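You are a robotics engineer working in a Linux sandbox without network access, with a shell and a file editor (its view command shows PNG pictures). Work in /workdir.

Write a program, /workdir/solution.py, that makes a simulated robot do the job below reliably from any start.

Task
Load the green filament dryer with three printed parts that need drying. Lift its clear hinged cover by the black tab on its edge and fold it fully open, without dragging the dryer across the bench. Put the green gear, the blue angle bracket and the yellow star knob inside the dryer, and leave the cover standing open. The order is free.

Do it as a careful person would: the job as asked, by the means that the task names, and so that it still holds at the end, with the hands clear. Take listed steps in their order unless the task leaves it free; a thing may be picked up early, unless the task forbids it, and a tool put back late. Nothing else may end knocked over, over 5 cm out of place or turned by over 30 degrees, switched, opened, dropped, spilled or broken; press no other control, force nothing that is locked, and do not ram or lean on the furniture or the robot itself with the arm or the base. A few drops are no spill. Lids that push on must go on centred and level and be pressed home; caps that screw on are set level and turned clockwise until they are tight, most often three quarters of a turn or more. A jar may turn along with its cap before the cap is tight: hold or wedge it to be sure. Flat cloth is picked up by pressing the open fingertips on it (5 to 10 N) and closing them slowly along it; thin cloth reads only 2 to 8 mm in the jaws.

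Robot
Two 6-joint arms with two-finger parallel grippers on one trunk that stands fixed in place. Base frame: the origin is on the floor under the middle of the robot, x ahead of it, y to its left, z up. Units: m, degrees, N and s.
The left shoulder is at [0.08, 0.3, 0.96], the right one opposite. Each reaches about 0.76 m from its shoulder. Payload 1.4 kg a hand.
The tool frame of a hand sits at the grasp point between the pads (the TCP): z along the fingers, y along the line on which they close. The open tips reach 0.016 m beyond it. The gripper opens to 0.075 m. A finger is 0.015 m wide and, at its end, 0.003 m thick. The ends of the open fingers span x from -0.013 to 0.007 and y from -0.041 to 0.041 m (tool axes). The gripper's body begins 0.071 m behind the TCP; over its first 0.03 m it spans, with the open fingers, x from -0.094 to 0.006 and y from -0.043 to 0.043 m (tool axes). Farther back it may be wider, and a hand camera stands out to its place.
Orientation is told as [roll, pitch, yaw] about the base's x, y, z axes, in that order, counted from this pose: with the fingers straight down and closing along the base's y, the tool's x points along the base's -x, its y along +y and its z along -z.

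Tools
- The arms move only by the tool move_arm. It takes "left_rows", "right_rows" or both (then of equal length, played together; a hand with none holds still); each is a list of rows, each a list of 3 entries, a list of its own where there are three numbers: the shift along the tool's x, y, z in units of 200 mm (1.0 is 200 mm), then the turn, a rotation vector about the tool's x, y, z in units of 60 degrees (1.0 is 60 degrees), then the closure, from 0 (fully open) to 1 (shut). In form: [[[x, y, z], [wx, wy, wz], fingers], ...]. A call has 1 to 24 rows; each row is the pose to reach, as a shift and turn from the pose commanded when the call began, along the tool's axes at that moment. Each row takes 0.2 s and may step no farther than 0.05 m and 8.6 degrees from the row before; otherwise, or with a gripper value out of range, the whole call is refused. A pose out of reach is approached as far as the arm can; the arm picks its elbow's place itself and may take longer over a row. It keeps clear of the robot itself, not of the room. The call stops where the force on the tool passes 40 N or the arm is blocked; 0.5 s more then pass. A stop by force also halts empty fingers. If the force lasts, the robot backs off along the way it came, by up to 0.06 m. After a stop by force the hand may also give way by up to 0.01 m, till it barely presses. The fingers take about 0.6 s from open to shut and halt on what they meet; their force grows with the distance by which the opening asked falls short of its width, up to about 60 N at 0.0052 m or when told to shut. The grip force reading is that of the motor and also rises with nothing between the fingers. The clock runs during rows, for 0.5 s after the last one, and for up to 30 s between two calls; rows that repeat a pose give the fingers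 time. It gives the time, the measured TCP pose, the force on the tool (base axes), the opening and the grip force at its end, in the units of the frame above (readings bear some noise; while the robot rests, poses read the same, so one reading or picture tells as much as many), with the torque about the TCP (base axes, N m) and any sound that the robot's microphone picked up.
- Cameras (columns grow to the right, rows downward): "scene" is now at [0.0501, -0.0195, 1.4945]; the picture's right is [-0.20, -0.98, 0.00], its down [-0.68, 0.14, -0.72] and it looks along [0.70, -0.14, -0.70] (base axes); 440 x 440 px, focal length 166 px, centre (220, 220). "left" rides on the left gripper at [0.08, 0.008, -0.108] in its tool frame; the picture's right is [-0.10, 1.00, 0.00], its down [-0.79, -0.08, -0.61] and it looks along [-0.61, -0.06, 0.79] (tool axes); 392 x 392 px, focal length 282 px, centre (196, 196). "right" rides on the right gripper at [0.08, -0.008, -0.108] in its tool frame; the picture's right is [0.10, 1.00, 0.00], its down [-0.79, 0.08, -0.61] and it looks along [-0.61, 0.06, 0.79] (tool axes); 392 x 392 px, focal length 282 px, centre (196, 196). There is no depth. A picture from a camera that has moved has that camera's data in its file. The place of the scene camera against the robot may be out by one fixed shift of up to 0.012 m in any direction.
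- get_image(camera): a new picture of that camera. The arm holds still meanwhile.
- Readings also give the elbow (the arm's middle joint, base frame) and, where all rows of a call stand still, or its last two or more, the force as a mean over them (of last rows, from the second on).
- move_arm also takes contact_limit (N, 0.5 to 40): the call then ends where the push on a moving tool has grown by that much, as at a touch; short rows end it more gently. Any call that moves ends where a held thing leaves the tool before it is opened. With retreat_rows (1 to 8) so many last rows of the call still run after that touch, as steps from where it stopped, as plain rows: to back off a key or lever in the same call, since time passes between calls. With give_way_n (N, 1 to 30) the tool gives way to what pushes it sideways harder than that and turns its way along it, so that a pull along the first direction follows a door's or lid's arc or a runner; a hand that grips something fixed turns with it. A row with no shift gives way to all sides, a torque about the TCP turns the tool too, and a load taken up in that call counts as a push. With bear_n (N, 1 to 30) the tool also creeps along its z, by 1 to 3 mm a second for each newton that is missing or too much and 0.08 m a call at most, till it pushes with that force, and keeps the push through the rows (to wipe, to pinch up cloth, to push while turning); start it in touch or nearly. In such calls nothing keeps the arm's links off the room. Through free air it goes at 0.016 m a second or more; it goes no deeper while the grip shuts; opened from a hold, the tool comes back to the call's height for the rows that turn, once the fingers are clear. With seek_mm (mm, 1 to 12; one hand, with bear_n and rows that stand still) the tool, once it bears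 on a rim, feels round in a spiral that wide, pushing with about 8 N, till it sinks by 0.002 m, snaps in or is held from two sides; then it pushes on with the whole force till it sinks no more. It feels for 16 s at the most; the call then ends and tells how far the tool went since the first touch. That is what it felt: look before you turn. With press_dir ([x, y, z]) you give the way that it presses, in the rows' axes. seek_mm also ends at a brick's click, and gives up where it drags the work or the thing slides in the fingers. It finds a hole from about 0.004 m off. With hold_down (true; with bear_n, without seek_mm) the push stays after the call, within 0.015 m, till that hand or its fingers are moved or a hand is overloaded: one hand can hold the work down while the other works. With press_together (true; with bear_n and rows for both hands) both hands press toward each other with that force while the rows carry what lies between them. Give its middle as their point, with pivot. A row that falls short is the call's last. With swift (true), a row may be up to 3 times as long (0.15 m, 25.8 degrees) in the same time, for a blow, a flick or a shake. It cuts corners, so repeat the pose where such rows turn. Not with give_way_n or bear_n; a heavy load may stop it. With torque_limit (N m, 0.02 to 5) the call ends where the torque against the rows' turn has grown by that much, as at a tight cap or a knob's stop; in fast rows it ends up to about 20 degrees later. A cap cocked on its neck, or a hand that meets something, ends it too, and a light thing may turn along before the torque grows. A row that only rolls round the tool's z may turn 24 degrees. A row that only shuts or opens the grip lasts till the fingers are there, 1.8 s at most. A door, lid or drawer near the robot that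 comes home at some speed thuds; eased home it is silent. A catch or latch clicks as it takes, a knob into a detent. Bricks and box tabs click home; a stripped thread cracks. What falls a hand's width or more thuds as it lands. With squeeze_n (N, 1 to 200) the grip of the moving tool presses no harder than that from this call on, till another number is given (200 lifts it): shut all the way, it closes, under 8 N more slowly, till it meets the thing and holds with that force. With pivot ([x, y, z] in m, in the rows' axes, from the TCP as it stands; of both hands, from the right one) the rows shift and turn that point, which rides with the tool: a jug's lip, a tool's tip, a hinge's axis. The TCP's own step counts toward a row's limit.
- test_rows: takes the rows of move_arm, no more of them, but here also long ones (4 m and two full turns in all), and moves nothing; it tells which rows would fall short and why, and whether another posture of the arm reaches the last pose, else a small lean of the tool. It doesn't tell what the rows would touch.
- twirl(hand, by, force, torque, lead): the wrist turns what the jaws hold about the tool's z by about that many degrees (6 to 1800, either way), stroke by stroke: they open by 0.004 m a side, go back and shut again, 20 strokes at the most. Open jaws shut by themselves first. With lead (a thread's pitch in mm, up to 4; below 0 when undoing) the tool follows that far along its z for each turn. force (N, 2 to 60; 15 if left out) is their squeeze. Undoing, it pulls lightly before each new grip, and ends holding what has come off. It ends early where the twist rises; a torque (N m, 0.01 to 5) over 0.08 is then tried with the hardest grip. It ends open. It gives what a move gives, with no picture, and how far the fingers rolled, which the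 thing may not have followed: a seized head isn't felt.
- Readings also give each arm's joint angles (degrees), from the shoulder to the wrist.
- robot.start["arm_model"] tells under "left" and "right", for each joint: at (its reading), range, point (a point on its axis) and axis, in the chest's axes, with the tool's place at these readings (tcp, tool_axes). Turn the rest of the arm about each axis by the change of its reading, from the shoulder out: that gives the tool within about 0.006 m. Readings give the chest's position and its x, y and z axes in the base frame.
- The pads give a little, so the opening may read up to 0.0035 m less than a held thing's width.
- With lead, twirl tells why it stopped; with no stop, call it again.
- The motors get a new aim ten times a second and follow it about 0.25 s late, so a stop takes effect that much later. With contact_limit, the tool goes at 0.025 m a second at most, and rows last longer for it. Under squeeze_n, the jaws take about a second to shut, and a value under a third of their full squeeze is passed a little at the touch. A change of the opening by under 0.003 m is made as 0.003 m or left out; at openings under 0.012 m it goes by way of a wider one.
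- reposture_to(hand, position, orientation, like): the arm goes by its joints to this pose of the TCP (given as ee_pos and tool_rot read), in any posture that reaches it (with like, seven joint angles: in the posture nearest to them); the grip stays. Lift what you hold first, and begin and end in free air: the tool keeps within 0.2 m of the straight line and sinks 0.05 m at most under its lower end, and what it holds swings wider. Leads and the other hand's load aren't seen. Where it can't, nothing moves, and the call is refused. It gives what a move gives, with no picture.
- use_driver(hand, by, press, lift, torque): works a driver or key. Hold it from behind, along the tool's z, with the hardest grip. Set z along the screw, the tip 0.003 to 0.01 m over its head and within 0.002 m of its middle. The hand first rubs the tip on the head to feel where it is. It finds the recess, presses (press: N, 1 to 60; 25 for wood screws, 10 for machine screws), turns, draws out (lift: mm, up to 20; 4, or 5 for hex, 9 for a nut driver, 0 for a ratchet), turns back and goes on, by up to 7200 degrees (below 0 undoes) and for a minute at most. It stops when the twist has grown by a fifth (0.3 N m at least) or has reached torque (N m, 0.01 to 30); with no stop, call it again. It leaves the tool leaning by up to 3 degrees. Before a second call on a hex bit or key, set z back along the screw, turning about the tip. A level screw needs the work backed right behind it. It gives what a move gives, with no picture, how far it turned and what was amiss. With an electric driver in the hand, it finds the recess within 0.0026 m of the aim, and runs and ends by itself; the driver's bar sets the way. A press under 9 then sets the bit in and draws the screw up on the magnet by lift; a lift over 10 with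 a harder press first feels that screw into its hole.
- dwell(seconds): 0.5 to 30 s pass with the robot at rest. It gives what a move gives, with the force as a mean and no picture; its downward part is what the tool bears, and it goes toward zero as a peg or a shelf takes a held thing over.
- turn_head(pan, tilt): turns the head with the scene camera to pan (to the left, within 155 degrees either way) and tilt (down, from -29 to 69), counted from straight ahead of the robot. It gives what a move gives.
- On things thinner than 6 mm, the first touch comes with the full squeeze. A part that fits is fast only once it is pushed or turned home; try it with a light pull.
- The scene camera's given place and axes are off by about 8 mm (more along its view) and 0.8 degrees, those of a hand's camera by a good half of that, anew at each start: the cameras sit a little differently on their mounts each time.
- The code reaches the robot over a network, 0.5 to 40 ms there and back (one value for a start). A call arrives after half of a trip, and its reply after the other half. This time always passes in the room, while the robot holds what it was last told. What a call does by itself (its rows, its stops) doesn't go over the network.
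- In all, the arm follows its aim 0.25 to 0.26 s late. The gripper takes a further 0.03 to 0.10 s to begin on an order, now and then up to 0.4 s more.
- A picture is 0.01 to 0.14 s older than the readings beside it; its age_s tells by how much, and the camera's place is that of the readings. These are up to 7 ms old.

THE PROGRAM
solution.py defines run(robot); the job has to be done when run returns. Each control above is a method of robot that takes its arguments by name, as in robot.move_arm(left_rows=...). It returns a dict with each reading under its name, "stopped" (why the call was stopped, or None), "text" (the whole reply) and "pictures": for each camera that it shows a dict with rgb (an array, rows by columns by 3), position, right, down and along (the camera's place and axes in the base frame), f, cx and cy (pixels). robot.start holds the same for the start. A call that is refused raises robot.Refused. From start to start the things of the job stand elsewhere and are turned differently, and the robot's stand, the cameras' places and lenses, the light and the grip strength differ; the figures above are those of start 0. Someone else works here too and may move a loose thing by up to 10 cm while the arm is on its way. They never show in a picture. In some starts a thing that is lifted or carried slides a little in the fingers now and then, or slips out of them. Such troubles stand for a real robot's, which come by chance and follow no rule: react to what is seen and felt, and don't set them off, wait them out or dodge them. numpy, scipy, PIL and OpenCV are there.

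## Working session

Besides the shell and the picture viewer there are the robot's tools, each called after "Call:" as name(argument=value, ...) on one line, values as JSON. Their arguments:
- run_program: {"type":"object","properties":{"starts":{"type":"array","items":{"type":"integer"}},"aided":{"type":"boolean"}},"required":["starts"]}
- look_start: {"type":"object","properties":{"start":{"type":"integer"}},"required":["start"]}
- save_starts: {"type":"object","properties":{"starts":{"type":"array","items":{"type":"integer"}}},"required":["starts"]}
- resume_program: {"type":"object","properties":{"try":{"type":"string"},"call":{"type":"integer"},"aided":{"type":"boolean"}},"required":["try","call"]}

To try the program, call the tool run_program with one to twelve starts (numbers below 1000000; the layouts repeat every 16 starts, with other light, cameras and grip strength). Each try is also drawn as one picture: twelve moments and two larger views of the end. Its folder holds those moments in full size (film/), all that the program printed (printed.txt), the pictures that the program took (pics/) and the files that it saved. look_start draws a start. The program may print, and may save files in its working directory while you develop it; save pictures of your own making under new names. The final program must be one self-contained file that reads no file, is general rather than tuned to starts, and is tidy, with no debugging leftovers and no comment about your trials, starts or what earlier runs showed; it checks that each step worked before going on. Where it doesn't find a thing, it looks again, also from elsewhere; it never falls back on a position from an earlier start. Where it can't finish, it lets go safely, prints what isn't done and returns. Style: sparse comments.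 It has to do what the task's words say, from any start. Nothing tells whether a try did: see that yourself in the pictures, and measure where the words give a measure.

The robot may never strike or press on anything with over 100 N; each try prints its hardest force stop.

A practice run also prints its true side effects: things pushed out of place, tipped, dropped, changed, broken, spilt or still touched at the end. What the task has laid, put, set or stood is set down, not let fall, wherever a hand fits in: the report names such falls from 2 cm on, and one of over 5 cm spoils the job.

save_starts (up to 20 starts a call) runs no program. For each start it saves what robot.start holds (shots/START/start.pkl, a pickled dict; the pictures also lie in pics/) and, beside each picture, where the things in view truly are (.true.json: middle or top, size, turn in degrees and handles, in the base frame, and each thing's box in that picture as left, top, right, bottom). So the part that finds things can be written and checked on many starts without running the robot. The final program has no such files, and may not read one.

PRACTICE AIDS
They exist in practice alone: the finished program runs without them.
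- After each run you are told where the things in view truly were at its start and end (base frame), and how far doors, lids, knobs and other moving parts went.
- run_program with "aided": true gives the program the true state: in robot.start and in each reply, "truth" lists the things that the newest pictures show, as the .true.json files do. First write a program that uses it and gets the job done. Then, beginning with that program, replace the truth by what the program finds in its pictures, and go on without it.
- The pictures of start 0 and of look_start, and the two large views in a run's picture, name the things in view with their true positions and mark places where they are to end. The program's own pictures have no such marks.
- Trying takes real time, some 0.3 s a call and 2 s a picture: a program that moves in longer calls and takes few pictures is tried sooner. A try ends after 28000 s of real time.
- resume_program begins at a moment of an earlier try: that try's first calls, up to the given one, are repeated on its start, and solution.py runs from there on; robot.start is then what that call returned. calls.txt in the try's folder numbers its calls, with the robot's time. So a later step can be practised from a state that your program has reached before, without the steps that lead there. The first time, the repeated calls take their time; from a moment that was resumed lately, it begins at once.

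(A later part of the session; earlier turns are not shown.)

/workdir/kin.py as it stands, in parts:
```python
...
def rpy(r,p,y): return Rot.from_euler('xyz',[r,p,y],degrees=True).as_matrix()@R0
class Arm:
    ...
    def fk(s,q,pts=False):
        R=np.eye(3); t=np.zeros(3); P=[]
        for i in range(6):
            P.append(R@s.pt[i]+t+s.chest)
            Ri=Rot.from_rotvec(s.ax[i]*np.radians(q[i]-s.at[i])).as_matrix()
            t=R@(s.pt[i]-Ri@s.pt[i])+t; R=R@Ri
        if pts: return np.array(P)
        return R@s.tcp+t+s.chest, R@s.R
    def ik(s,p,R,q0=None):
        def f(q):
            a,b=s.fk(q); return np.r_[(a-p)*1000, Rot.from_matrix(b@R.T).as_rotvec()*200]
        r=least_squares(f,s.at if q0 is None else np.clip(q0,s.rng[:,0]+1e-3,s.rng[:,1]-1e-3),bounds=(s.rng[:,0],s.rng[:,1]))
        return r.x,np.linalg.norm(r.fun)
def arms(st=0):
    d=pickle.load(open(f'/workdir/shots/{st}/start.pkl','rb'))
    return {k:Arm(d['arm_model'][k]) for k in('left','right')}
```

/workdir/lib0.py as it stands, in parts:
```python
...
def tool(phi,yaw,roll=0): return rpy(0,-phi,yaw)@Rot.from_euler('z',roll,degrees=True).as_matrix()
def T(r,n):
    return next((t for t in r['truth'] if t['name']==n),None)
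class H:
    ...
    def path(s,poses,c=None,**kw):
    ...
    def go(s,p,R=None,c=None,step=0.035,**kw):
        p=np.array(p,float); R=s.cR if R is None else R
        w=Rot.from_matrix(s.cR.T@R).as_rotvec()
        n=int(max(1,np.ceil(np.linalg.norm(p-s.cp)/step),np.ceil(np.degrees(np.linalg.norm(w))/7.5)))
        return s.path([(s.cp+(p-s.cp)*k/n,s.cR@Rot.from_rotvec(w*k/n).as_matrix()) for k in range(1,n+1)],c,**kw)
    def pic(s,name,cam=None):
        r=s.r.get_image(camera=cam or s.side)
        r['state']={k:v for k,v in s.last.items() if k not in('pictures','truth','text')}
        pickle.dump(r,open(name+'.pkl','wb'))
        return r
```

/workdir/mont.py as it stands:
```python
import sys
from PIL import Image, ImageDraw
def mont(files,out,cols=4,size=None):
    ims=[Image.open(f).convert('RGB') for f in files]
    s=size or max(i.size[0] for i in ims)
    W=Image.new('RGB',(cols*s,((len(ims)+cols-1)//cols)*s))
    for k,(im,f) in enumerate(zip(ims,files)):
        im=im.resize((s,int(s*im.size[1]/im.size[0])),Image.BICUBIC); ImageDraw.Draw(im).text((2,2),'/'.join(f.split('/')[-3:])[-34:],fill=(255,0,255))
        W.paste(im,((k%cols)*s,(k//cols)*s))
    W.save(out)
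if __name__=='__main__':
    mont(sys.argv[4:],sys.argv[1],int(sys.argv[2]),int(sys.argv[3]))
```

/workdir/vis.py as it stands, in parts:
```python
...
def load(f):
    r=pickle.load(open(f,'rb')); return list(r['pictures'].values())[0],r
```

Call:
run_program(starts=[0], aided=true)

```text
start 0: the program ran to its end; ended at 29 s after 36 calls; force stops 0; side effects: none; picture: runs/005_start0/film.png
truly, at the start (base frame, m): filament dryer lid middle [0.57, 0.0, 0.955], turned to -0.0 degrees (shut 0.0, open 98.0); plastic gear middle [0.36, -0.196, 0.858], turned 153.0 degrees; filament dryer well top [0.575, 0.0, 0.88], turned -90.0 degrees; plastic bracket middle [0.495, 0.16, 0.868], turned 10.0 degrees; yellow knob middle [0.559, 0.177, 0.867], turned -5.0 degrees; filament dryer middle [0.553, 0.0, 0.885], turned -90.0 degrees; plywood blank middle [0.404, -0.31, 0.853], turned -91.0 degrees; plywood blank middle [0.404, -0.422, 0.853], turned -87.0 degrees; filament spool middle [0.469, 0.405, 0.882], turned 157.0 degrees; filament dryer heat dial middle [0.391, -0.084, 0.878], turned to 0.0 degrees (shut 0.0, open 120.0); plywood blank middle [0.404, -0.534, 0.853], turned -93.0 degrees; laser engraver lid middle [0.707, -0.41, 0.987], turned to 0.0 degrees (shut 0.0, open 88.0)
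truly, at the end (base frame, m): filament dryer lid middle [0.578, 0.007, 0.955], turned to -0.0 degrees (shut 0.0, open 98.0); plastic gear middle [0.36, -0.196, 0.858], turned 153.0 degrees; filament dryer well top [0.583, 0.007, 0.88], turned -95.0 degrees; plastic bracket middle [0.495, 0.16, 0.868], turned 10.0 degrees; yellow knob middle [0.559, 0.177, 0.867], turned -5.0 degrees; filament dryer middle [0.561, 0.009, 0.885], turned -95.0 degrees; plywood blank middle [0.404, -0.31, 0.853], turned -91.0 degrees; filament dryer heat dial middle [0.392, -0.061, 0.878], turned to 0.0 degrees (shut 0.0, open 120.0); plywood blank middle [0.404, -0.422, 0.853], turned -87.0 degrees; laser engraver switch middle [0.478, -0.23, 0.905], turned to -7.0 degrees (shut -7.0, open 7.0); plywood blank middle [0.404, -0.534, 0.853], turned -93.0 degrees; filament dryer cord middle [0.755, -0.001, 0.883]; filament spool middle [0.469, 0.405, 0.882], turned 157.0 degrees; filament dryer plug middle [0.823, 0.0, 0.871], turned -83.0 degrees; laser engraver lid middle [0.707, -0.41, 0.987], turned to 0.0 degrees (shut 0.0, open 88.0)
truly, parts that move: filament dryer lid turns from 0 (shut) to 98 (open) degrees: -0 at the start, -0 to 0.1 on the way, -0 at the end; filament dryer heat dial turns from 0 (shut) to 120 (open) degrees: 0 at the start, 0 to 0 on the way, 0 at the end; laser engraver lid turns from 0 (shut) to 88 (open) degrees: 0 at the start, 0 to 0 on the way, 0 at the end; filament dryer switch turns from -7 (shut) to 7 (open) degrees: -7 at the start, -7 to -7 on the way, -7 at the end; laser engraver switch turns from -7 (shut) to 7 (open) degrees: -7 at the start, -7 to -7 on the way, -7 at the end
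l 1.2 [0.306 0.303 0.985] e [-1.2  0.4 -3.9] [-0.   0.9  0. ] F [-0.4, 0.4, -3.2] gap 0.075 0.0   
r 2.3 [ 0.306 -0.302  0.984] e [-2.6 -0.9 -5.4] [ 0.   0.9 -0.1] F [-0.1, 0.4, -3.2] gap 0.075 0.0   
l 4.6 [0.339 0.    0.976] e [-2.5  2.9 -0.9] [ 0.1  0.7 -0.3] F [-1.6, 6.4, -1.9] gap 0.075 0.0   
l 5.6 [0.379 0.    0.946] e [-0.6 -2.7  6.5] [-0.6 -0.4 -0. ] F [-3.0, 2.5, 1.4] gap 0.075 0.0   
l 7.1 [0.423 0.    0.937] e [-2.7  0.7  3.2] [-0.3 -0.3  0.1] F [-4.1, 3.2, -1.0] gap 0.075 0.0   
l 8.8 [0.423 0.    0.937] e [-1.7 -3.3  3.1] [-0.9 -0.2 -0.3] F [-2.5, 3.5, -0.4] gap 0.0565 31.4   
l 10.4 [0.42  0.    0.951] e [-0.3 -4.7 -9.4] [-1.   1.3 -0.5] F [3.0, -2.9, -2.3] gap 0.0565 31.6   
   lid 3 0.0 [0.552, 0.0, 0.885] -90.0 0 [-0.08, 0.06, 0.07] []
l 11.9 [0.421 0.    0.965] e [ -2.3  -4.8 -22.6] [-1.   2.8 -0.7] F [4.6, -3.9, -6.6] gap 0.0565 31.7   
   lid 6 0.0 [0.552, 0.0, 0.885] -90.0 0 [-0.22, 0.01, 0.28] []
l 13.5 [0.424 0.    0.979] e [ -4.8  -4.7 -36. ] [-1.   4.4 -0.6] F [4.2, -3.0, -9.5] gap 0.0565 31.9   
   lid 9 0.1 [0.552, 0.0, 0.885] -90.0 0 [-0.54, 0.07, 0.32] []
l 15.0 [0.427 0.    0.993] e [ -8.5  -2.2 -48.8] [-0.2  6.3 -0.7] F [4.8, -6.9, -11.9] gap 0.0565 31.4   
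   lid 12 0.1 [0.552, 0.001, 0.885] -90.0 0 [-0.8, 0.05, 0.47] []
l 16.6 [0.432 0.    1.007] e [-13.9   3.3 -61. ] [ 3.   8.6 -1.2] F [2.2, -3.7, -10.5] gap 0.0563 31.4   
   lid 15 0.1 [0.551, 0.004, 0.885] -92.0 0 [-0.72, 0.28, 0.21] []
l 18.1 [0.436 0.    1.02 ] e [-17.7   4.8 -73.9] [ 3.3 10.4 -1.4] F [1.6, -1.7, -14.4] gap 0.0563 30.9   
   lid 18 0.1 [0.551, 0.005, 0.885] -92.0 0 [-0.98, 0.12, 0.33] []
l 19.6 [0.444 0.    1.038] e [-22.    7.9 -85. ] [ 5.4 12.2 -2.3] F [1.3, -1.8, -15.1] gap 0.0563 31.0   
   lid 22 0.1 [0.554, 0.007, 0.89] -93.0 2 [-0.79, 0.33, 0.38] []
l 22.5 [0.463 0.    1.072] e [-1.1 -1.4 -0.9] [ 0.   0.3 -0.4] F [-0.7, 0.3, 0.7] gap 0.001 0.0 stopped in row 5 (left hand): the held thing left the tool; the commanded pose is now the measured one  
   lid 30 -0.0 [0.561, 0.009, 0.885] -95.0 0 [0.02, -0.01, 0.09] []
l 24.1 [ 0.462 -0.001  1.071] e [-1.  -1.   0.2] [-0.   0.  -0.1] F [0.6, -0.8, -1.3] gap 0.075 0.1   
   lid -0.0
   lid -0.0
l 27.3 [ 0.362 -0.001  1.041] e [ 0.5 -3.8 -0.7] [-0.   0.1 -0.4] F [3.4, -3.8, -0.9] gap 0.075 0.0   
l 29.2 [0.45 0.05 1.  ] e [-1.9 -0.3  3.2] [-0.2 -0.8  0.1] F [-7.5, 6.1, -3.9] gap 0.075 0.1
```

```bash
cd /workdir; cat >> lib0.py <<'E'
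LOG=[]
def log(h,tag):
    LOG.append((tag,h.side,h.cp.copy(),h.cR.copy(),{k:v for k,v in h.last.items() if k not in('pictures','text')}))
    pickle.dump(LOG,open('log.pkl','wb'))
E
cat > e2.py <<'E'
def run(robot):
    L,Rr=H(robot,'left'),H(robot,'right')
    lid=T(robot.start,'filament dryer lid'); piv=np.array(lid['pivot']); h=np.array(lid['handles'][0])
    yaw=np.degrees(np.arctan2(piv[1]-h[1],piv[0]-h[0])); Z=Rot.from_euler('z',yaw,degrees=True).as_matrix()
    G=np.array([-0.003,0,0.008])
    def at(th,phi,back=0,up=0):
        R=tool(phi,yaw)
        return piv+Z@(Rot.from_euler('y',th,degrees=True).apply([-0.279,0,0.014])+[-back,0,up])-R@G,R
    L.go(L.cp+[0,0,0.1]); Rr.go(Rr.cp+[0,0,0.1])
    L.go(*at(0,40,0.08,0.04)); L.pic('a')
    L.go(*at(0,40,0.03,0.02))
    L.go(*at(0,40,-0.002,0.001),step=0.01); L.pic('c')
    L.path([(L.cp,L.cR)]*2,c=1,squeeze_n=45); L.pic('d'); log(L,'grip')
    R=tool(45,yaw+25); P=piv+Z@[-0.287,-0.105,0]-R@[0.003,0,0.016]
    Rr.go(P+[-0.03,-0.03,0.04],R,c=1); Rr.pic('r0'); Rr.go(P+[0,0,0.008],step=0.01); Rr.pic('r1'); log(Rr,'near')
    r=Rr.path([(Rr.cp,Rr.cR)]*15,bear_n=20,press_dir=list(R.T@[0,0,-1.]),hold_down=True); print(r['text']); log(Rr,'hold')
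    Rr.pic('r2')
    t0=0
    for t1 in (3,6,9,12,15,18,21,24,27,30):
        L.path([at(t,40+0.3*t) for t in np.linspace(t0,t1,4)[1:]]); t0=t1; log(L,'pull')
        r=L.pic('s%02d'%t0,'scene'); d=T(r,'filament dryer'); now=T(r,'filament dryer lid')['now']; print('   lid',t0,now,d['centre'],d['yaw'],d['tilt'],L.last['right_wrist_force'],[k for k in L.last if k not in robot.start])
        if L.last['stopped'] or now>3: break
    L.pic('t')
E
cat lib0.py e2.py > solution.py
```

```text
(no output)
```

Call:
run_program(starts=[0], aided=true)

```text
start 0: the program ran to its end; ended at 22 s after 26 calls; force stops 0; side effects: dryer is still touched; dryer lid is still touched; picture: runs/006_start0/film.png
truly, at the start (base frame, m): filament dryer lid middle [0.57, 0.0, 0.955], turned to -0.0 degrees (shut 0.0, open 98.0); plastic gear middle [0.36, -0.196, 0.858], turned 153.0 degrees; filament dryer well top [0.575, 0.0, 0.88], turned -90.0 degrees; plastic bracket middle [0.495, 0.16, 0.868], turned 10.0 degrees; yellow knob middle [0.559, 0.177, 0.867], turned -5.0 degrees; filament dryer middle [0.553, 0.0, 0.885], turned -90.0 degrees; plywood blank middle [0.404, -0.31, 0.853], turned -91.0 degrees; plywood blank middle [0.404, -0.422, 0.853], turned -87.0 degrees; filament spool middle [0.469, 0.405, 0.882], turned 157.0 degrees; filament dryer heat dial middle [0.391, -0.084, 0.878], turned to 0.0 degrees (shut 0.0, open 120.0); plywood blank middle [0.404, -0.534, 0.853], turned -93.0 degrees; laser engraver lid middle [0.707, -0.41, 0.987], turned to 0.0 degrees (shut 0.0, open 88.0)
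truly, at the end (base frame, m): filament dryer lid middle [0.579, 0.004, 0.971], turned to 7.1 degrees (shut 0.0, open 98.0); plastic gear middle [0.36, -0.196, 0.858], turned 153.0 degrees; filament dryer well top [0.579, 0.004, 0.88], turned -91.0 degrees; filament dryer middle [0.556, 0.004, 0.885], turned -91.0 degrees; filament dryer heat dial middle [0.394, -0.078, 0.878], turned to 0.0 degrees (shut 0.0, open 120.0); filament dryer plug middle [0.821, 0.0, 0.871], turned -91.0 degrees; filament spool middle [0.469, 0.405, 0.882], turned 157.0 degrees; laser engraver lid middle [0.707, -0.41, 0.987], turned to 0.0 degrees (shut 0.0, open 88.0)
truly, parts that move: filament dryer lid turns from 0 (shut) to 98 (open) degrees: -0 at the start, -0 to 7.1 on the way, 7.1 at the end; filament dryer heat dial turns from 0 (shut) to 120 (open) degrees: 0 at the start, 0 to 0 on the way, 0 at the end; laser engraver lid turns from 0 (shut) to 88 (open) degrees: 0 at the start, 0 to 0 on the way, 0 at the end; filament dryer switch turns from -7 (shut) to 7 (open) degrees: -7 at the start, -7 to -7 on the way, -7 at the end; laser engraver switch turns from -7 (shut) to 7 (open) degrees: -7 at the start, -7 to -7 on the way, -7 at the end
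0.1 -0.2] F [-0.1, -0.7, 0.9] gap 0.056 40.3   
r 10.9 [ 0.381 -0.139  0.974] e [ 0.2 -0.5 -0.8] [ 0.4  0.4 -0.2] F [4.7, 1.5, 2.8] gap 0.0 46.0   
r 12.6 [ 0.411 -0.109  0.942] e [-4.  -2.4 -2.5] [-0.3  0.4  0.5] F [-3.1, -3.3, -0.4] gap 0.0 46.1   
r 16.2 [ 0.411 -0.109  0.942] e [17.7 31.4 -8.5] [ 8.8 -8.1  2.6] F [-13.8, -4.7, 18.4] gap 0.0 46.0   
clock: 16.2
left_ee_pos: [0.4195, -0.0029, 0.9424]
left_tool_rot: [-1.2, -40.1, 0.6]
left_wrist_force: [0.0, -0.1, 0.6]
left_mean force: [-0.06, -0.61, 0.66]
left_moment: [-0.21, -0.06, -0.06]
left_finger_gap: 0.056
left_grasp_force: 40.5
left_joint angles: [46.4, 24.1, 0.0, 88.7, 36.5, 117.2, 39.0]
left_elbow: [0.1481, 0.2081, 1.201]
right_ee_pos: [0.4284, -0.0775, 0.9339]
right_tool_rot: [7.7, -56.0, 21.6]
right_wrist_force: [-13.8, -4.7, 18.4]
right_mean force: [-5.7, -2.03, 11.65]
right_still pressing with: 20
right_moment: [0.36, -0.02, 0.0]
right_finger_gap: 0.0
right_grasp_force: 46.0
right_joint angles: [30.5, 2.8, 0.0, 129.4, -8.5, 89.7, 5.0]
right_elbow: [0.088, -0.283, 1.2241]
right joints allow a turn about the tool's z of: [120.0, -120.0]
chest position: [-0.0006, -0.0001, 0.9599]
chest axes: [[1.0, 0.0, 0.0006], [0.0, 1.0, 0.0001], [-0.0006, -0.0001, 1.0]]
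head pan, tilt: [-11.4, 44.2]
l 17.3 [0.421 0.    0.954] e [ -1.7  -3.3 -11. ] [-0.8  1.  -0.2] F [-3.2, 4.8, -6.1] gap 0.056 40.2   
   lid 3 0.0 [0.552, 0.0, 0.885] -90.0 0 [-13.3, -5.1, 19.4] ['right_still pressing with', "left joints allow a turn about the tool's z of"]
l 18.7 [0.422 0.    0.968] e [ -3.9  -3.8 -23.9] [-0.8  2.4 -0.2] F [-1.3, 4.4, -10.5] gap 0.056 40.1   
   lid 6 0.1 [0.552, 0.0, 0.885] -90.0 0 [-17.4, -8.3, 19.9] ['right_still pressing with', "left joints allow a turn about the tool's z of"]
l 19.8 [0.425 0.    0.982] e [ -6.1  -3.3 -37.3] [-0.4  4.5  0.1] F [-2.1, 5.2, -13.9] gap 0.056 40.5   
   lid 9 0.2 [0.553, 0.001, 0.885] -90.0 0 [-15.1, -6.1, 21.0] ['right_still pressing with', "left joints allow a turn about the tool's z of"]
l 20.9 [0.428 0.    0.996] e [ -8.1  -1.2 -48.2] [0.2 6.5 0.4] F [-1.3, 6.8, -18.6] gap 0.056 39.4   
   lid 12 0.6 [0.554, 0.002, 0.885] -90.0 0 [-15.0, -6.9, 19.9] ['right_still pressing with', "left joints allow a turn about the tool's z of"]
l 22.1 [0.432 0.    1.01 ] e [ -6.9   1.  -32.1] [-0.   5.8  0.2] F [3.1, 0.3, -5.0] gap 0.056 40.3   
   lid 15 7.1 [0.556, 0.004, 0.885] -91.0 0 [-11.7, -3.3, 16.7] ['right_still pressing with', "left joints allow a turn about the tool's z of"]
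```

View /workdir/runs/006_start0/film.png

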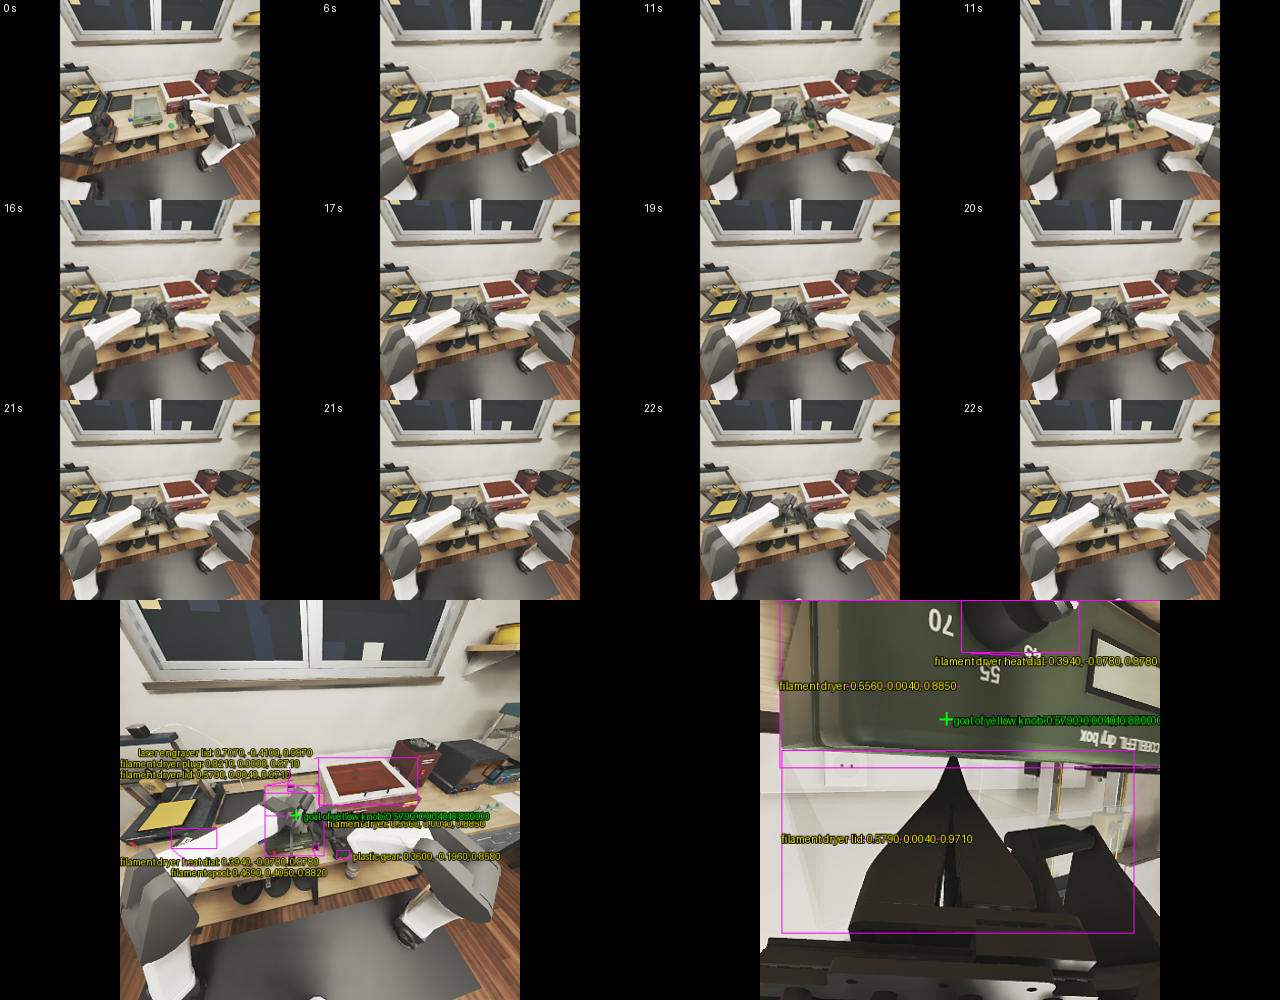

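```bash
cd /workdir; tail -3 runs/006_start0/calls.txt; cat > e3.py <<'E'
def run(robot):
    L,Rr=H(robot,'left'),H(robot,'right')
    piv=np.array([0.706,0,0.921]); yaw=0; Z=np.eye(3)
    G=np.array([-0.003,0,0.008])
    def at(th,phi,back=0,up=0):
        R=tool(phi,yaw)
        return piv+Z@(Rot.from_euler('y',th,degrees=True).apply([-0.279,0,0.014])+[-back,0,up])-R@G,R
    L.cp,L.cR=at(15,44.5); L.c=1; Rr.c=1
    def show(h):
        r=L.pic('s','scene'); d=T(r,'filament dryer'); now=T(r,'filament dryer lid')['now']; print('   lid',now,d['centre'],d['yaw'],d['tilt'],h.last['left_ee_pos'],h.last['left_wrist_force'])
    for k in range(3):
        Rr.go(Rr.cp+[-0.005,-0.005,0.02]); show(Rr)
    Rr.go(Rr.cp+[-0.05,-0.1,0.02]); show(Rr)
    piv=np.array([0.709,0.002,0.921])
    L.path([(L.cp,L.cR)]*2,squeeze_n=20); show(L)
    t0=15
    for t1 in (20,30,40,50,60,70,76,82):
        L.path([at(t,np.interp(t,[15,30,60,82],[44.5,60,88,106])) for t in np.linspace(t0,t1,6)[1:]]); t0=t1; log(L,'pull'); show(L)
        if L.last['stopped']: break
    L.pic('t')
    L.path([(L.cp,L.cR)]*3,c=0); show(L); robot.dwell(seconds=1); show(L)
    L.go(L.cp+[-0.1,0,-0.03]); L.pic('e'); show(L)
    L.go([0.45,0.05,1.0],tool(30,0)); L.pic('f'); L.pic('h','scene')
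E
cat > ex.py <<'E'
import sys
open('/workdir/solution.py','w').write(''.join(open(f).read() for f in sys.argv[1:]))
E
python3 ex.py lib0.py e3.py
```

```text
24 22.1 s move_arm
25 22.1 s get_image
26 22.1 s get_image
```

Call:
resume_program(try="runs/006_start0", call=24, aided=true)

```text
start 0: the program ran to its end; ended at 46 s after 37 calls; force stops 0; side effects: dryer lid is still touched; picture: runs/007_start0/film.png
truly, at the start (base frame, m): filament dryer lid middle [0.57, 0.0, 0.955], turned to -0.0 degrees (shut 0.0, open 98.0); plastic gear middle [0.36, -0.196, 0.858], turned 153.0 degrees; filament dryer well top [0.575, 0.0, 0.88], turned -90.0 degrees; plastic bracket middle [0.495, 0.16, 0.868], turned 10.0 degrees; yellow knob middle [0.559, 0.177, 0.867], turned -5.0 degrees; filament dryer middle [0.553, 0.0, 0.885], turned -90.0 degrees; plywood blank middle [0.404, -0.31, 0.853], turned -91.0 degrees; plywood blank middle [0.404, -0.422, 0.853], turned -87.0 degrees; filament spool middle [0.469, 0.405, 0.882], turned 157.0 degrees; filament dryer heat dial middle [0.391, -0.084, 0.878], turned to 0.0 degrees (shut 0.0, open 120.0); plywood blank middle [0.404, -0.534, 0.853], turned -93.0 degrees; laser engraver lid middle [0.707, -0.41, 0.987], turned to 0.0 degrees (shut 0.0, open 88.0)
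truly, at the end (base frame, m): filament dryer lid middle [0.602, 0.004, 1.01], turned to 25.3 degrees (shut 0.0, open 98.0); plastic gear middle [0.36, -0.196, 0.858], turned 153.0 degrees; filament dryer well top [0.579, 0.004, 0.88], turned -91.0 degrees; plastic bracket middle [0.495, 0.16, 0.868], turned 10.0 degrees; yellow knob middle [0.559, 0.177, 0.867], turned -5.0 degrees; filament dryer middle [0.556, 0.004, 0.885], turned -91.0 degrees; laser engraver switch middle [0.478, -0.23, 0.905], turned to -7.0 degrees (shut -7.0, open 7.0); filament dryer heat dial middle [0.394, -0.078, 0.878], turned to 0.0 degrees (shut 0.0, open 120.0); plywood blank middle [0.404, -0.31, 0.853], turned -91.0 degrees; filament dryer cord middle [0.751, 0.005, 0.882]; filament spool middle [0.469, 0.405, 0.882], turned 157.0 degrees; laser engraver lid middle [0.707, -0.41, 0.987], turned to 0.0 degrees (shut 0.0, open 88.0); filament dryer plug middle [0.821, 0.0, 0.871], turned -91.0 degrees
truly, parts that move: filament dryer lid turns from 0 (shut) to 98 (open) degrees: -0 at the start, -0 to 80.7 on the way, 25.3 at the end; filament dryer heat dial turns from 0 (shut) to 120 (open) degrees: 0 at the start, 0 to 0 on the way, 0 at the end; laser engraver lid turns from 0 (shut) to 88 (open) degrees: 0 at the start, 0 to 0 on the way, 0 at the end; laser engraver switch turns from -7 (shut) to 7 (open) degrees: -7 at the start, -7 to -7 on the way, -7 at the end
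6 [0.556, 0.004, 0.885] -91.0 0 [0.4256, 0.0009, 0.9807] [2.2, -0.5, -3.9]
r 25.8 [ 0.373 -0.182  1.014] e [-11.4 -17.6 -41.3] [-11.7  10.6  -3.5] F [2.8, 2.0, 0.9] gap 0.0 46.5   
   lid 7.8 [0.556, 0.004, 0.885] -91.0 0 [0.4256, 0.0008, 0.9817] [2.7, -0.3, -4.3]
l 26.7 [0.432 0.    1.01 ] e [ -6.6   0.7 -27.3] [0.1 5.  0.2] F [2.0, -0.3, -3.7] gap 0.0563 19.4   
   lid 8.1 [0.556, 0.004, 0.885] -91.0 0 [0.4258, 0.0007, 0.983] [2.0, -0.3, -3.7]
l 28.3 [0.444 0.002 1.032] e [-10.   -0.1 -18.8] [-0.5  4.6 -0.2] F [-0.1, -0.1, -2.2] gap 0.056 19.0   
   lid 14.7 [0.556, 0.004, 0.885] -91.0 0 [0.4336, 0.0019, 1.0137] [-0.1, -0.1, -2.2]
l 29.9 [0.466 0.002 1.074] e [-10.7   2.  -12.6] [ 1.3  3.8 -1.4] F [-3.0, 2.4, 0.0] gap 0.0563 19.5   
   lid 25.8 [0.556, 0.004, 0.885] -91.0 0 [0.4553, 0.004, 1.0614] [-3.0, 2.4, 0.0]
l 31.5 [0.496 0.002 1.111] e [-8.8  3.1 -6. ] [ 2.6  2.4 -1.3] F [-0.7, -0.8, 3.0] gap 0.0568 22.2   
   lid 36.8 [0.556, 0.004, 0.885] -91.0 0 [0.4869, 0.0051, 1.1051] [-0.7, -0.8, 3.0]
l 33.0 [0.532 0.002 1.142] e [-7.7  3.1  0.3] [ 1.2  1.4 -1.2] F [-7.6, 7.6, -2.7] gap 0.057 23.8   
   lid 47.3 [0.556, 0.004, 0.885] -91.0 0 [0.5243, 0.0051, 1.1427] [-7.6, 7.6, -2.7]
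l 34.5 [0.574 0.002 1.167] e [-6.8  3.1  4.8] [ 1.4  0.5 -0.4] F [-6.2, 6.0, -1.0] gap 0.057 17.9   
   lid 57.7 [0.556, 0.004, 0.885] -91.0 0 [0.5667, 0.0051, 1.1717] [-6.2, 6.0, -1.0]
l 36.1 [0.619 0.002 1.184] e [-5.5  1.9  8.5] [ 0.8 -0.2 -0.2] F [-6.5, 5.5, -1.0] gap 0.057 17.6   
   lid 68.3 [0.556, 0.004, 0.885] -91.0 0 [0.6136, 0.0039, 1.1926] [-6.5, 5.5, -1.0]
l 37.6 [0.648 0.002 1.191] e [-4.8  2.2 10.8] [ 0.  -0.6 -0.3] F [-7.7, 5.1, -1.0] gap 0.0568 15.6   
   lid 74.5 [0.556, 0.004, 0.885] -91.0 0 [0.643, 0.0042, 1.2014] [-7.7, 5.1, -1.0]
l 39.2 [0.677 0.002 1.194] e [-4.7  1.9 12.8] [-0.4 -0.8 -0.5] F [-6.5, 5.2, -1.4] gap 0.0565 14.7   
   lid 80.7 [0.556, 0.004, 0.885] -91.0 0 [0.6725, 0.0039, 1.2069] [-6.5, 5.2, -1.4]
l 40.6 [0.677 0.002 1.194] e [-4.9  1.7 13.3] [-0.3 -1.  -0.4] F [-2.5, 1.3, 0.8] gap 0.0745 0.1   
   lid 80.7 [0.556, 0.004, 0.885] -91.0 0 [0.6723, 0.0037, 1.2074] [-2.5, 1.3, 0.8]
   lid 80.7 [0.556, 0.004, 0.885] -91.0 0 [0.6723, 0.0037, 1.2074] [-2.5, 1.3, 0.8]
l 43.2 [0.577 0.002 1.164] e [ 2.  -3.5 -3.7] [ 0.2  0.2 -0.4] F [6.7, -5.0, 0.1] gap 0.0745 0.0   
   lid 64.8 [0.556, 0.004, 0.885] -91.0 0 [0.5792, -0.0015, 1.1604] [6.7, -5.0, 0.1]
l 46.0 [0.45 0.05 1.  ] e [-16.2 -12.6   6.6] [-1.5  1.1 -3.6] F [-8.3, 0.5, -0.7] gap 0.0747 0.8
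```

```bash
cd /workdir; cat > stiff.py <<'E'
from kin import *
import sys
np.set_printoptions(precision=2,suppress=True,linewidth=200)
A=arms()
def jac(a,q):
    p,R=a.fk(q); J=np.zeros((6,6))
    for i in range(6):
        d=np.zeros(6); d[i]=0.01; p2,R2=a.fk(q+d)
        J[:3,i]=(p2-p)/np.radians(0.01); J[3:,i]=Rot.from_matrix(R2@R.T).as_rotvec()/np.radians(0.01)
    return J
for run in sys.argv[1:]:
  for tag,side,cp,cR,st in pickle.load(open(f'runs/{run}/log.pkl','rb')):
    a=A[side]; q=np.array(st[side+'_joint angles'])[a.idx]
    p,R=np.array(st[side+'_ee_pos']),rpy(*st[side+'_tool_rot'])
    qm,_=a.ik(p,R,q); qc,_=a.ik(cp,cR,q)
    W=np.r_[st[side+'_wrist_force'],st[side+'_moment']]
    tau=-jac(a,qm).T@W
    print(tag,side[0],'fkerr',((a.fk(q)[0]-p)*1000).round(1),'dq',qc-qm,'tau',tau,'K',(tau/np.radians(qc-qm)).round(0))
E
python3 stiff.py 006_start0 007_start0
```

```text
grip l fkerr [ 0.1  0.3 -0.5] dq [-0.29  0.59 -0.43  0.38  0.42 -0.43] tau [-0.38  0.57  0.58  0.34  0.25 -0.1 ] K [ 75.  56. -77.  51.  35.  14.]
near r fkerr [ 0.   0.2 -0.1] dq [ 0.1   0.54 -0.86 -0.16  0.32  0.47] tau [ 0.48 -0.3  -1.45 -1.   -0.18  0.13] K [268. -32.  96. 359. -33.  16.]
hold r fkerr [-0.  -0.1 -0.2] dq [-0.93 -2.4  -7.45 21.28  3.53 -1.72] tau [-1.34  7.38  3.38  1.01  0.76 -0.41] K [  83. -176.  -26.    3.   12.   14.]
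pull l fkerr [0.3 0.3 0.2] dq [ 0.03 -0.64 -1.25  1.58  1.24 -0.52] tau [ 0.61 -2.2  -2.91 -1.17  0.15 -0.03] K [1224.  195.  133.  -42.    7.    3.]
pull l fkerr [0.  0.  0.2] dq [ 0.11 -1.53 -2.32  2.26  2.08 -1.06] tau [ 1.33 -4.51 -4.34 -1.57 -0.19  0.04] K [685. 169. 107. -40.  -5.  -2.]
pull l fkerr [-0.6 -0.1  0.1] dq [ 0.38 -2.78 -2.66  1.81  3.19 -1.73] tau [ 1.14 -5.52 -5.18 -1.54  0.47 -0.18] K [170. 114. 112. -49.   8.   6.]
pull l fkerr [-0.1  0.2 -0.3] dq [ 0.72 -3.74 -2.84  0.84  4.07 -2.28] tau [ 1.9  -7.98 -7.16 -2.36  0.6   0.01] K [ 152.  122.  144. -160.    8.   -0.]
pull l fkerr [0.2 0.1 0.4] dq [ 0.92 -2.44 -1.29 -1.16  3.92 -1.79] tau [ 0.87 -1.73 -0.7   0.56  0.69 -0.47] K [ 54.  41.  31. -28.  10.  15.]
pull l fkerr [-0.1 -0.3  0.1] dq [ 0.3  -0.81 -0.78 -2.33  3.2  -2.1 ] tau [ 0.03 -0.91 -0.69 -0.14  0.45 -0.35] K [ 6. 64. 51.  3.  8. 10.]
pull l fkerr [ 0.2  0.2 -0.1] dq [-0.04  0.01 -0.28 -3.59  2.27 -0.56] tau [-0.15  0.52 -0.43 -0.55  0.24 -0.07] K [ 235. 2021.   86.    9.    6.    7.]
pull l fkerr [ 0.3 -0.1 -0.2] dq [-0.3   0.47  0.07 -3.53  0.78  0.78] tau [-0.79  1.35  1.12  0.38  0.31 -0.  ] K [149. 165. 897.  -6.  23.  -0.]
pull l fkerr [ 0.  -0.4  0.3] dq [-0.06  1.47 -0.59 -2.5   1.13  0.31] tau [ 0.66  0.51 -1.93 -1.63 -0.35  0.31] K [-608.   20.  187.   37.  -17.   58.]
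pull l fkerr [ 0.3  0.1 -0.3] dq [-0.22  1.52 -0.53 -1.7   0.16  0.93] tau [ 0.7   1.05 -0.92 -0.9  -0.47  0.37] K [-179.   39.   99.   30. -164.   23.]
pull l fkerr [-0.1  0.5  0.9] dq [-0.21  1.35 -0.37 -0.78  0.05  0.9 ] tau [ 0.68  1.24 -0.52 -0.47 -0.51  0.26] K [-185.   53.   81.   35. -629.   17.]
pull l fkerr [ 0.2  0.5 -0. ] dq [-0.04  1.46 -0.58 -0.19  0.34  0.36] tau [ 0.27  1.39 -0.36 -0.34 -0.44  0.29] K [-380.   55.   35.  100.  -74.   46.]
pull l fkerr [-0.1  0.   0.5] dq [ 0.01  1.5  -0.53 -0.13  0.48 -0.07] tau [ 0.86  1.02 -0.23 -0.15 -0.49  0.21] K [3462.   39.   25.   68.  -58. -166.]
```

```bash
cd /workdir; cat > e4.py <<'E'
def run(robot):
    L,Rr=H(robot,'left'),H(robot,'right')
    L.go(L.cp+[0,0,0.1]); Rr.go(Rr.cp+[0,0,0.1],c=1,squeeze_n=20)
    R=tool(15,25); P=np.array([0.36,-0.10,0.85])-R@[0,0,0.016]
    Rr.go(P+[0,0,0.1],R); Rr.go(P+[0,0,0.01]); Rr.path([(Rr.cp,Rr.cR)]*3); log(Rr,'free')
    u=np.array([np.cos(.55),np.sin(.55),0]); v=np.array([-u[1],u[0],0])
    for dz,du,dv in [(0,0,0),(.01,-.003,0),(.02,-.007,0),(.03,-.011,0),(.045,-.017,0),(.045,-.027,0),(.045,-.04,0),(.045,-.017,0),(.045,-.005,0),(.045,-.017,0),(.045,-.017,.015),(.045,-.017,-.015),(.045,-.017,0),(.03,-.011,0),(.015,-.005,0),(0,0,0),(-.02,0,0)]:
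        Rr.go(P+[0,0,-dz]+du*u+dv*v,step=0.008); Rr.path([(Rr.cp,Rr.cR)]*4); log(Rr,'%.0f,%.0f,%.0f'%(dz*1e3,du*1e3,dv*1e3))
    Rr.go(P+[-0.03,-0.1,0.15],tool(30,30),c=0)
    Rr.go([0.27,-0.10,1.12],tool(55,90))
    L.go([0.27,0.10,1.00],tool(0,0)); Rr.pic('g0')
    L.go([0.27,0.10,1.05],tool(30,0)); Rr.pic('g1')
    L.go([0.27,0.10,1.00],tool(0,90)); Rr.pic('g2')
    L.go([0.27,0.14,1.00],tool(0,-90)); Rr.pic('g3')
E
python3 ex.py lib0.py e4.py
```

```text
(no output)
```

Call:
run_program(starts=[0])

```text
start 0: the program ran to its end; ended at 62 s after 49 calls; force stops 0; side effects: none; picture: runs/008_start0/film.png
truly, at the start (base frame, m): filament dryer lid middle [0.57, 0.0, 0.955], turned to -0.0 degrees (shut 0.0, open 98.0); plastic gear middle [0.36, -0.196, 0.858], turned 153.0 degrees; filament dryer well top [0.575, 0.0, 0.88], turned -90.0 degrees; plastic bracket middle [0.495, 0.16, 0.868], turned 10.0 degrees; yellow knob middle [0.559, 0.177, 0.867], turned -5.0 degrees; filament dryer middle [0.553, 0.0, 0.885], turned -90.0 degrees; plywood blank middle [0.404, -0.31, 0.853], turned -91.0 degrees; plywood blank middle [0.404, -0.422, 0.853], turned -87.0 degrees; filament spool middle [0.469, 0.405, 0.882], turned 157.0 degrees; filament dryer heat dial middle [0.391, -0.084, 0.878], turned to 0.0 degrees (shut 0.0, open 120.0); plywood blank middle [0.404, -0.534, 0.853], turned -93.0 degrees; laser engraver lid middle [0.707, -0.41, 0.987], turned to 0.0 degrees (shut 0.0, open 88.0)
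truly, at the end (base frame, m): filament dryer lid middle [0.57, 0.0, 0.955], turned to -0.0 degrees (shut 0.0, open 98.0); filament dryer well top [0.575, 0.0, 0.88], turned -90.0 degrees; filament dryer middle [0.553, 0.0, 0.885], turned -90.0 degrees; filament dryer heat dial middle [0.391, -0.084, 0.878], turned to 0.0 degrees (shut 0.0, open 120.0); filament spool middle [0.469, 0.405, 0.882], turned 157.0 degrees; plywood blank middle [0.404, -0.31, 0.853], turned -91.0 degrees; plywood blank middle [0.404, -0.422, 0.853], turned -87.0 degrees
truly, parts that move: filament dryer lid turns from 0 (shut) to 98 (open) degrees: -0 at the start, -0 to -0 on the way, -0 at the end; filament dryer heat dial turns from 0 (shut) to 120 (open) degrees: 0 at the start, 0 to 0 on the way, 0 at the end; laser engraver lid turns from 0 (shut) to 88 (open) degrees: 0 at the start, 0 to 0 on the way, 0 at the end
0.82 ] e [ 3.8  5.6 43.3] [ 1.8 -3.2  0.2] F [-14.1, -7.3, 24.0] gap 0.0 0.1   
r 27.6 [ 0.352 -0.104  0.82 ] e [ 3.8  5.6 43.3] [ 1.8 -3.2  0.2] F [-14.0, -6.6, 23.2] gap 0.0 0.0   
r 28.5 [ 0.342 -0.111  0.82 ] e [15.  12.2 45.9] [ 2.9 -4.9  0.2] F [-3.7, -0.6, 26.2] gap 0.0 0.0   
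r 29.8 [ 0.342 -0.111  0.82 ] e [15.  12.2 45.8] [ 3.  -4.9  0.1] F [-5.1, -1.6, 26.0] gap 0.0 0.0   
r 30.8 [ 0.334 -0.098  0.82 ] e [20.4  2.4 45. ] [ 1.5 -5.8  0.2] F [-4.8, -6.2, 24.9] gap 0.0 0.1   
r 32.1 [ 0.334 -0.098  0.82 ] e [20.5  2.5 45.5] [ 1.5 -5.9  0.2] F [-3.7, -4.7, 25.3] gap 0.0 0.0   
r 33.4 [ 0.35  -0.123  0.82 ] e [ 8.1 22.7 44.8] [ 4.3 -4.5  1.6] F [-11.9, 0.3, 23.1] gap 0.0 0.0   
r 34.7 [ 0.35  -0.123  0.82 ] e [ 8.1 22.6 44.9] [ 4.3 -4.5  1.6] F [-12.3, 1.6, 24.0] gap 0.0 0.1   
r 35.7 [ 0.342 -0.111  0.82 ] e [13.9 12.3 43.9] [ 3.8 -4.4  1. ] F [-7.0, -5.8, 24.8] gap 0.0 0.1   
r 37.0 [ 0.342 -0.111  0.82 ] e [14.2 12.  44.3] [ 3.8 -4.5  1. ] F [-7.2, -5.6, 24.1] gap 0.0 0.0   
r 38.1 [ 0.347 -0.107  0.835] e [ 9.2  8.3 31.9] [ 2.6 -3.8  0.1] F [-10.6, -6.1, 13.2] gap 0.0 0.0   
r 39.4 [ 0.347 -0.107  0.835] e [ 9.2  8.3 31.8] [ 2.6 -3.8  0.1] F [-10.0, -4.8, 15.6] gap 0.0 0.0   
r 40.6 [ 0.352 -0.104  0.85 ] e [ 2.2  3.8 19. ] [ 1.3 -1.9  0.2] F [-7.9, -3.0, 8.2] gap 0.0 0.1   
r 41.9 [ 0.352 -0.104  0.85 ] e [ 2.2  3.8 19. ] [ 1.3 -1.9  0.2] F [-6.8, -2.6, 8.2] gap 0.0 0.0   
r 42.8 [ 0.356 -0.102  0.865] e [-3.4  0.6  5.8] [ 0.4 -0.7  0.1] F [-7.4, -3.9, 1.7] gap 0.0 0.0   
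r 44.1 [ 0.356 -0.102  0.865] e [-3.4  0.5  5.8] [ 0.4 -0.7  0.1] F [-6.6, -3.4, 3.0] gap 0.0 0.2   
r 45.3 [ 0.356 -0.102  0.885] e [-2.4 -1.2 -3.3] [-0.2  0.4 -0.1] F [-2.6, -0.3, -0.4] gap 0.0 0.0   
r 46.6 [ 0.356 -0.102  0.885] e [-2.4 -1.1 -3.3] [-0.2  0.4 -0.1] F [-2.1, -0.4, -0.8] gap 0.0 0.1   
r 48.1 [ 0.326 -0.202  1.015] e [ 2.6  0.1 -4.2] [-0.2  0.1 -0.5] F [-1.9, 0.4, -2.7] gap 0.0745 0.0   
r 50.4 [ 0.27 -0.1   1.12] e [ 0.  -2.5 -2.6] [-0.2 -0.1 -0.9] F [-1.1, -2.2, -1.3] gap 0.0745 0.0   
l 52.1 [0.27 0.1  1.  ] e [-0.2  1.7  0.8] [-0.4 -0.1 -0.2] F [-3.0, 3.6, -1.8] gap 0.075 0.1   
l 53.5 [0.27 0.1  1.05] e [-0.7 -0.4 -1. ] [ 0.1  0.8 -0.3] F [3.0, -1.6, 2.4] gap 0.075 0.1   
l 56.4 [0.27 0.1  1.  ] e [0.5 0.2 4.6] [  3.   -2.4 -10.5] F [0.7, -1.2, 1.1] gap 0.075 0.2  ['row 12 (row 12: joint 6 at its end (1 is at the shoulder); short by 0.002 m and 3.0 degrees)'] 
l 61.6 [0.27 0.14 1.  ] e [ 2.1 -0.5  0. ] [-0.4 -0.2  0.8] F [3.7, -2.8, 1.9] gap 0.075 0.1
```

```bash
cd /workdir; sed -i "s/W=np.r_\[st\[side+'_wrist_force'\]/W=np.r_[st.get(side+'_mean force',st[side+'_wrist_force'])/; s/'fkerr',((a.fk(q)\[0\]-p)\*1000).round(1),/'F',W[:3],/; s/,'K',(tau.*$/)/" stiff.py; python3 stiff.py 008_start0; python3 mont.py pics/m.png 2 784 $(ls runs/008_start0/pics/*_right.png | tail -4)
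```

```text
free r F [-0.37 -0.25  1.57] dq [-0.12  0.59  0.14 -0.13 -0.02 -0.09] tau [ 0.    0.46  0.22 -0.11 -0.    0.  ]
0,0,0 r F [0.6  0.86 7.68] dq [-0.11  1.27  1.13 -1.69 -0.03 -0.08] tau [-0.14  2.96  2.59  0.69 -0.05 -0.  ]
10,-3,0 r F [-1.13  0.37 11.36] dq [-0.19  2.18  1.71 -2.11 -0.22 -0.11] tau [-0.33  4.32  3.26  0.67 -0.1   0.  ]
20,-7,0 r F [-3.36 -0.21 13.94] dq [-0.36  3.22  1.98 -2.02 -0.36 -0.11] tau [-0.56  5.11  3.35  0.4  -0.09 -0.02]
30,-11,0 r F [-5.68 -1.35 17.47] dq [-0.53  4.17  2.37 -2.08 -0.57 -0.1 ] tau [-0.66  6.33  3.7   0.25 -0.18 -0.01]
45,-17,0 r F [-7.45 -1.6  24.28] dq [-0.65  5.71  3.34 -2.97 -0.66 -0.12] tau [-0.99  8.11  4.68 -0.08 -0.    0.01]
45,-27,0 r F [-4.03 -0.94 24.7 ] dq [-0.5   5.49  3.62 -1.18 -0.47 -0.06] tau [-0.49  7.79  5.32  0.16  0.09 -0.05]
45,-40,0 r F [-2.67 -0.86 22.54] dq [-0.31  5.01  3.93  1.36 -0.25  0.1 ] tau [-0.28  7.16  5.31  0.57 -0.    0.02]
45,-17,0 r F [-7.96 -3.24 23.73] dq [-0.35  5.86  2.94 -2.54 -0.15 -0.02] tau [-0.61  7.51  3.78 -0.69  0.05  0.  ]
45,-5,0 r F [-14.34  -6.92  23.12] dq [-0.55  6.3   2.01 -4.63 -0.39 -0.26] tau [-0.74  8.04  2.33 -1.25 -0.28  0.03]
45,-17,0 r F [-4.75 -1.29 25.94] dq [-0.41  5.7   3.43 -3.4  -0.33 -0.2 ] tau [-0.51  8.09  5.16 -0.24  0.15 -0.07]
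45,-17,15 r F [-3.88 -5.32 25.01] dq [ 0.56  5.87  3.06 -3.16 -1.91  1.43] tau [ 0.69  7.67  4.38 -0.62 -0.49  0.26]
45,-17,-15 r F [-12.18   0.44  23.49] dq [-1.85  5.94  2.82 -2.68  1.06 -0.59] tau [-2.44  8.36  4.27  0.04  0.33 -0.08]
45,-17,0 r F [-7.84 -5.37 23.91] dq [ 0.01  5.81  2.87 -2.79  0.92  0.76] tau [-0.08  7.36  3.34 -1.04  0.04  0.12]
30,-11,0 r F [-10.12  -5.04  15.85] dq [-0.27  4.49  1.48 -1.31 -0.01 -0.13] tau [-0.45  5.43  1.47 -0.97 -0.22  0.03]
15,-5,0 r F [-7.34 -3.15  9.53] dq [-0.3   2.87  0.65 -1.19 -0.   -0.09] tau [-0.51  3.22  0.52 -0.89 -0.06  0.02]
0,0,0 r F [-6.48 -3.55  1.96] dq [-0.39  1.68 -0.9   0.02 -0.1  -0.24] tau [-0.21  0.26 -1.75 -1.49 -0.01  0.  ]
-20,0,0 r F [-1.86 -0.9  -1.55] dq [-0.04 -0.03 -0.72  0.34  0.03 -0.15] tau [-0.07 -0.66 -1.06 -0.51  0.04 -0.03]
```

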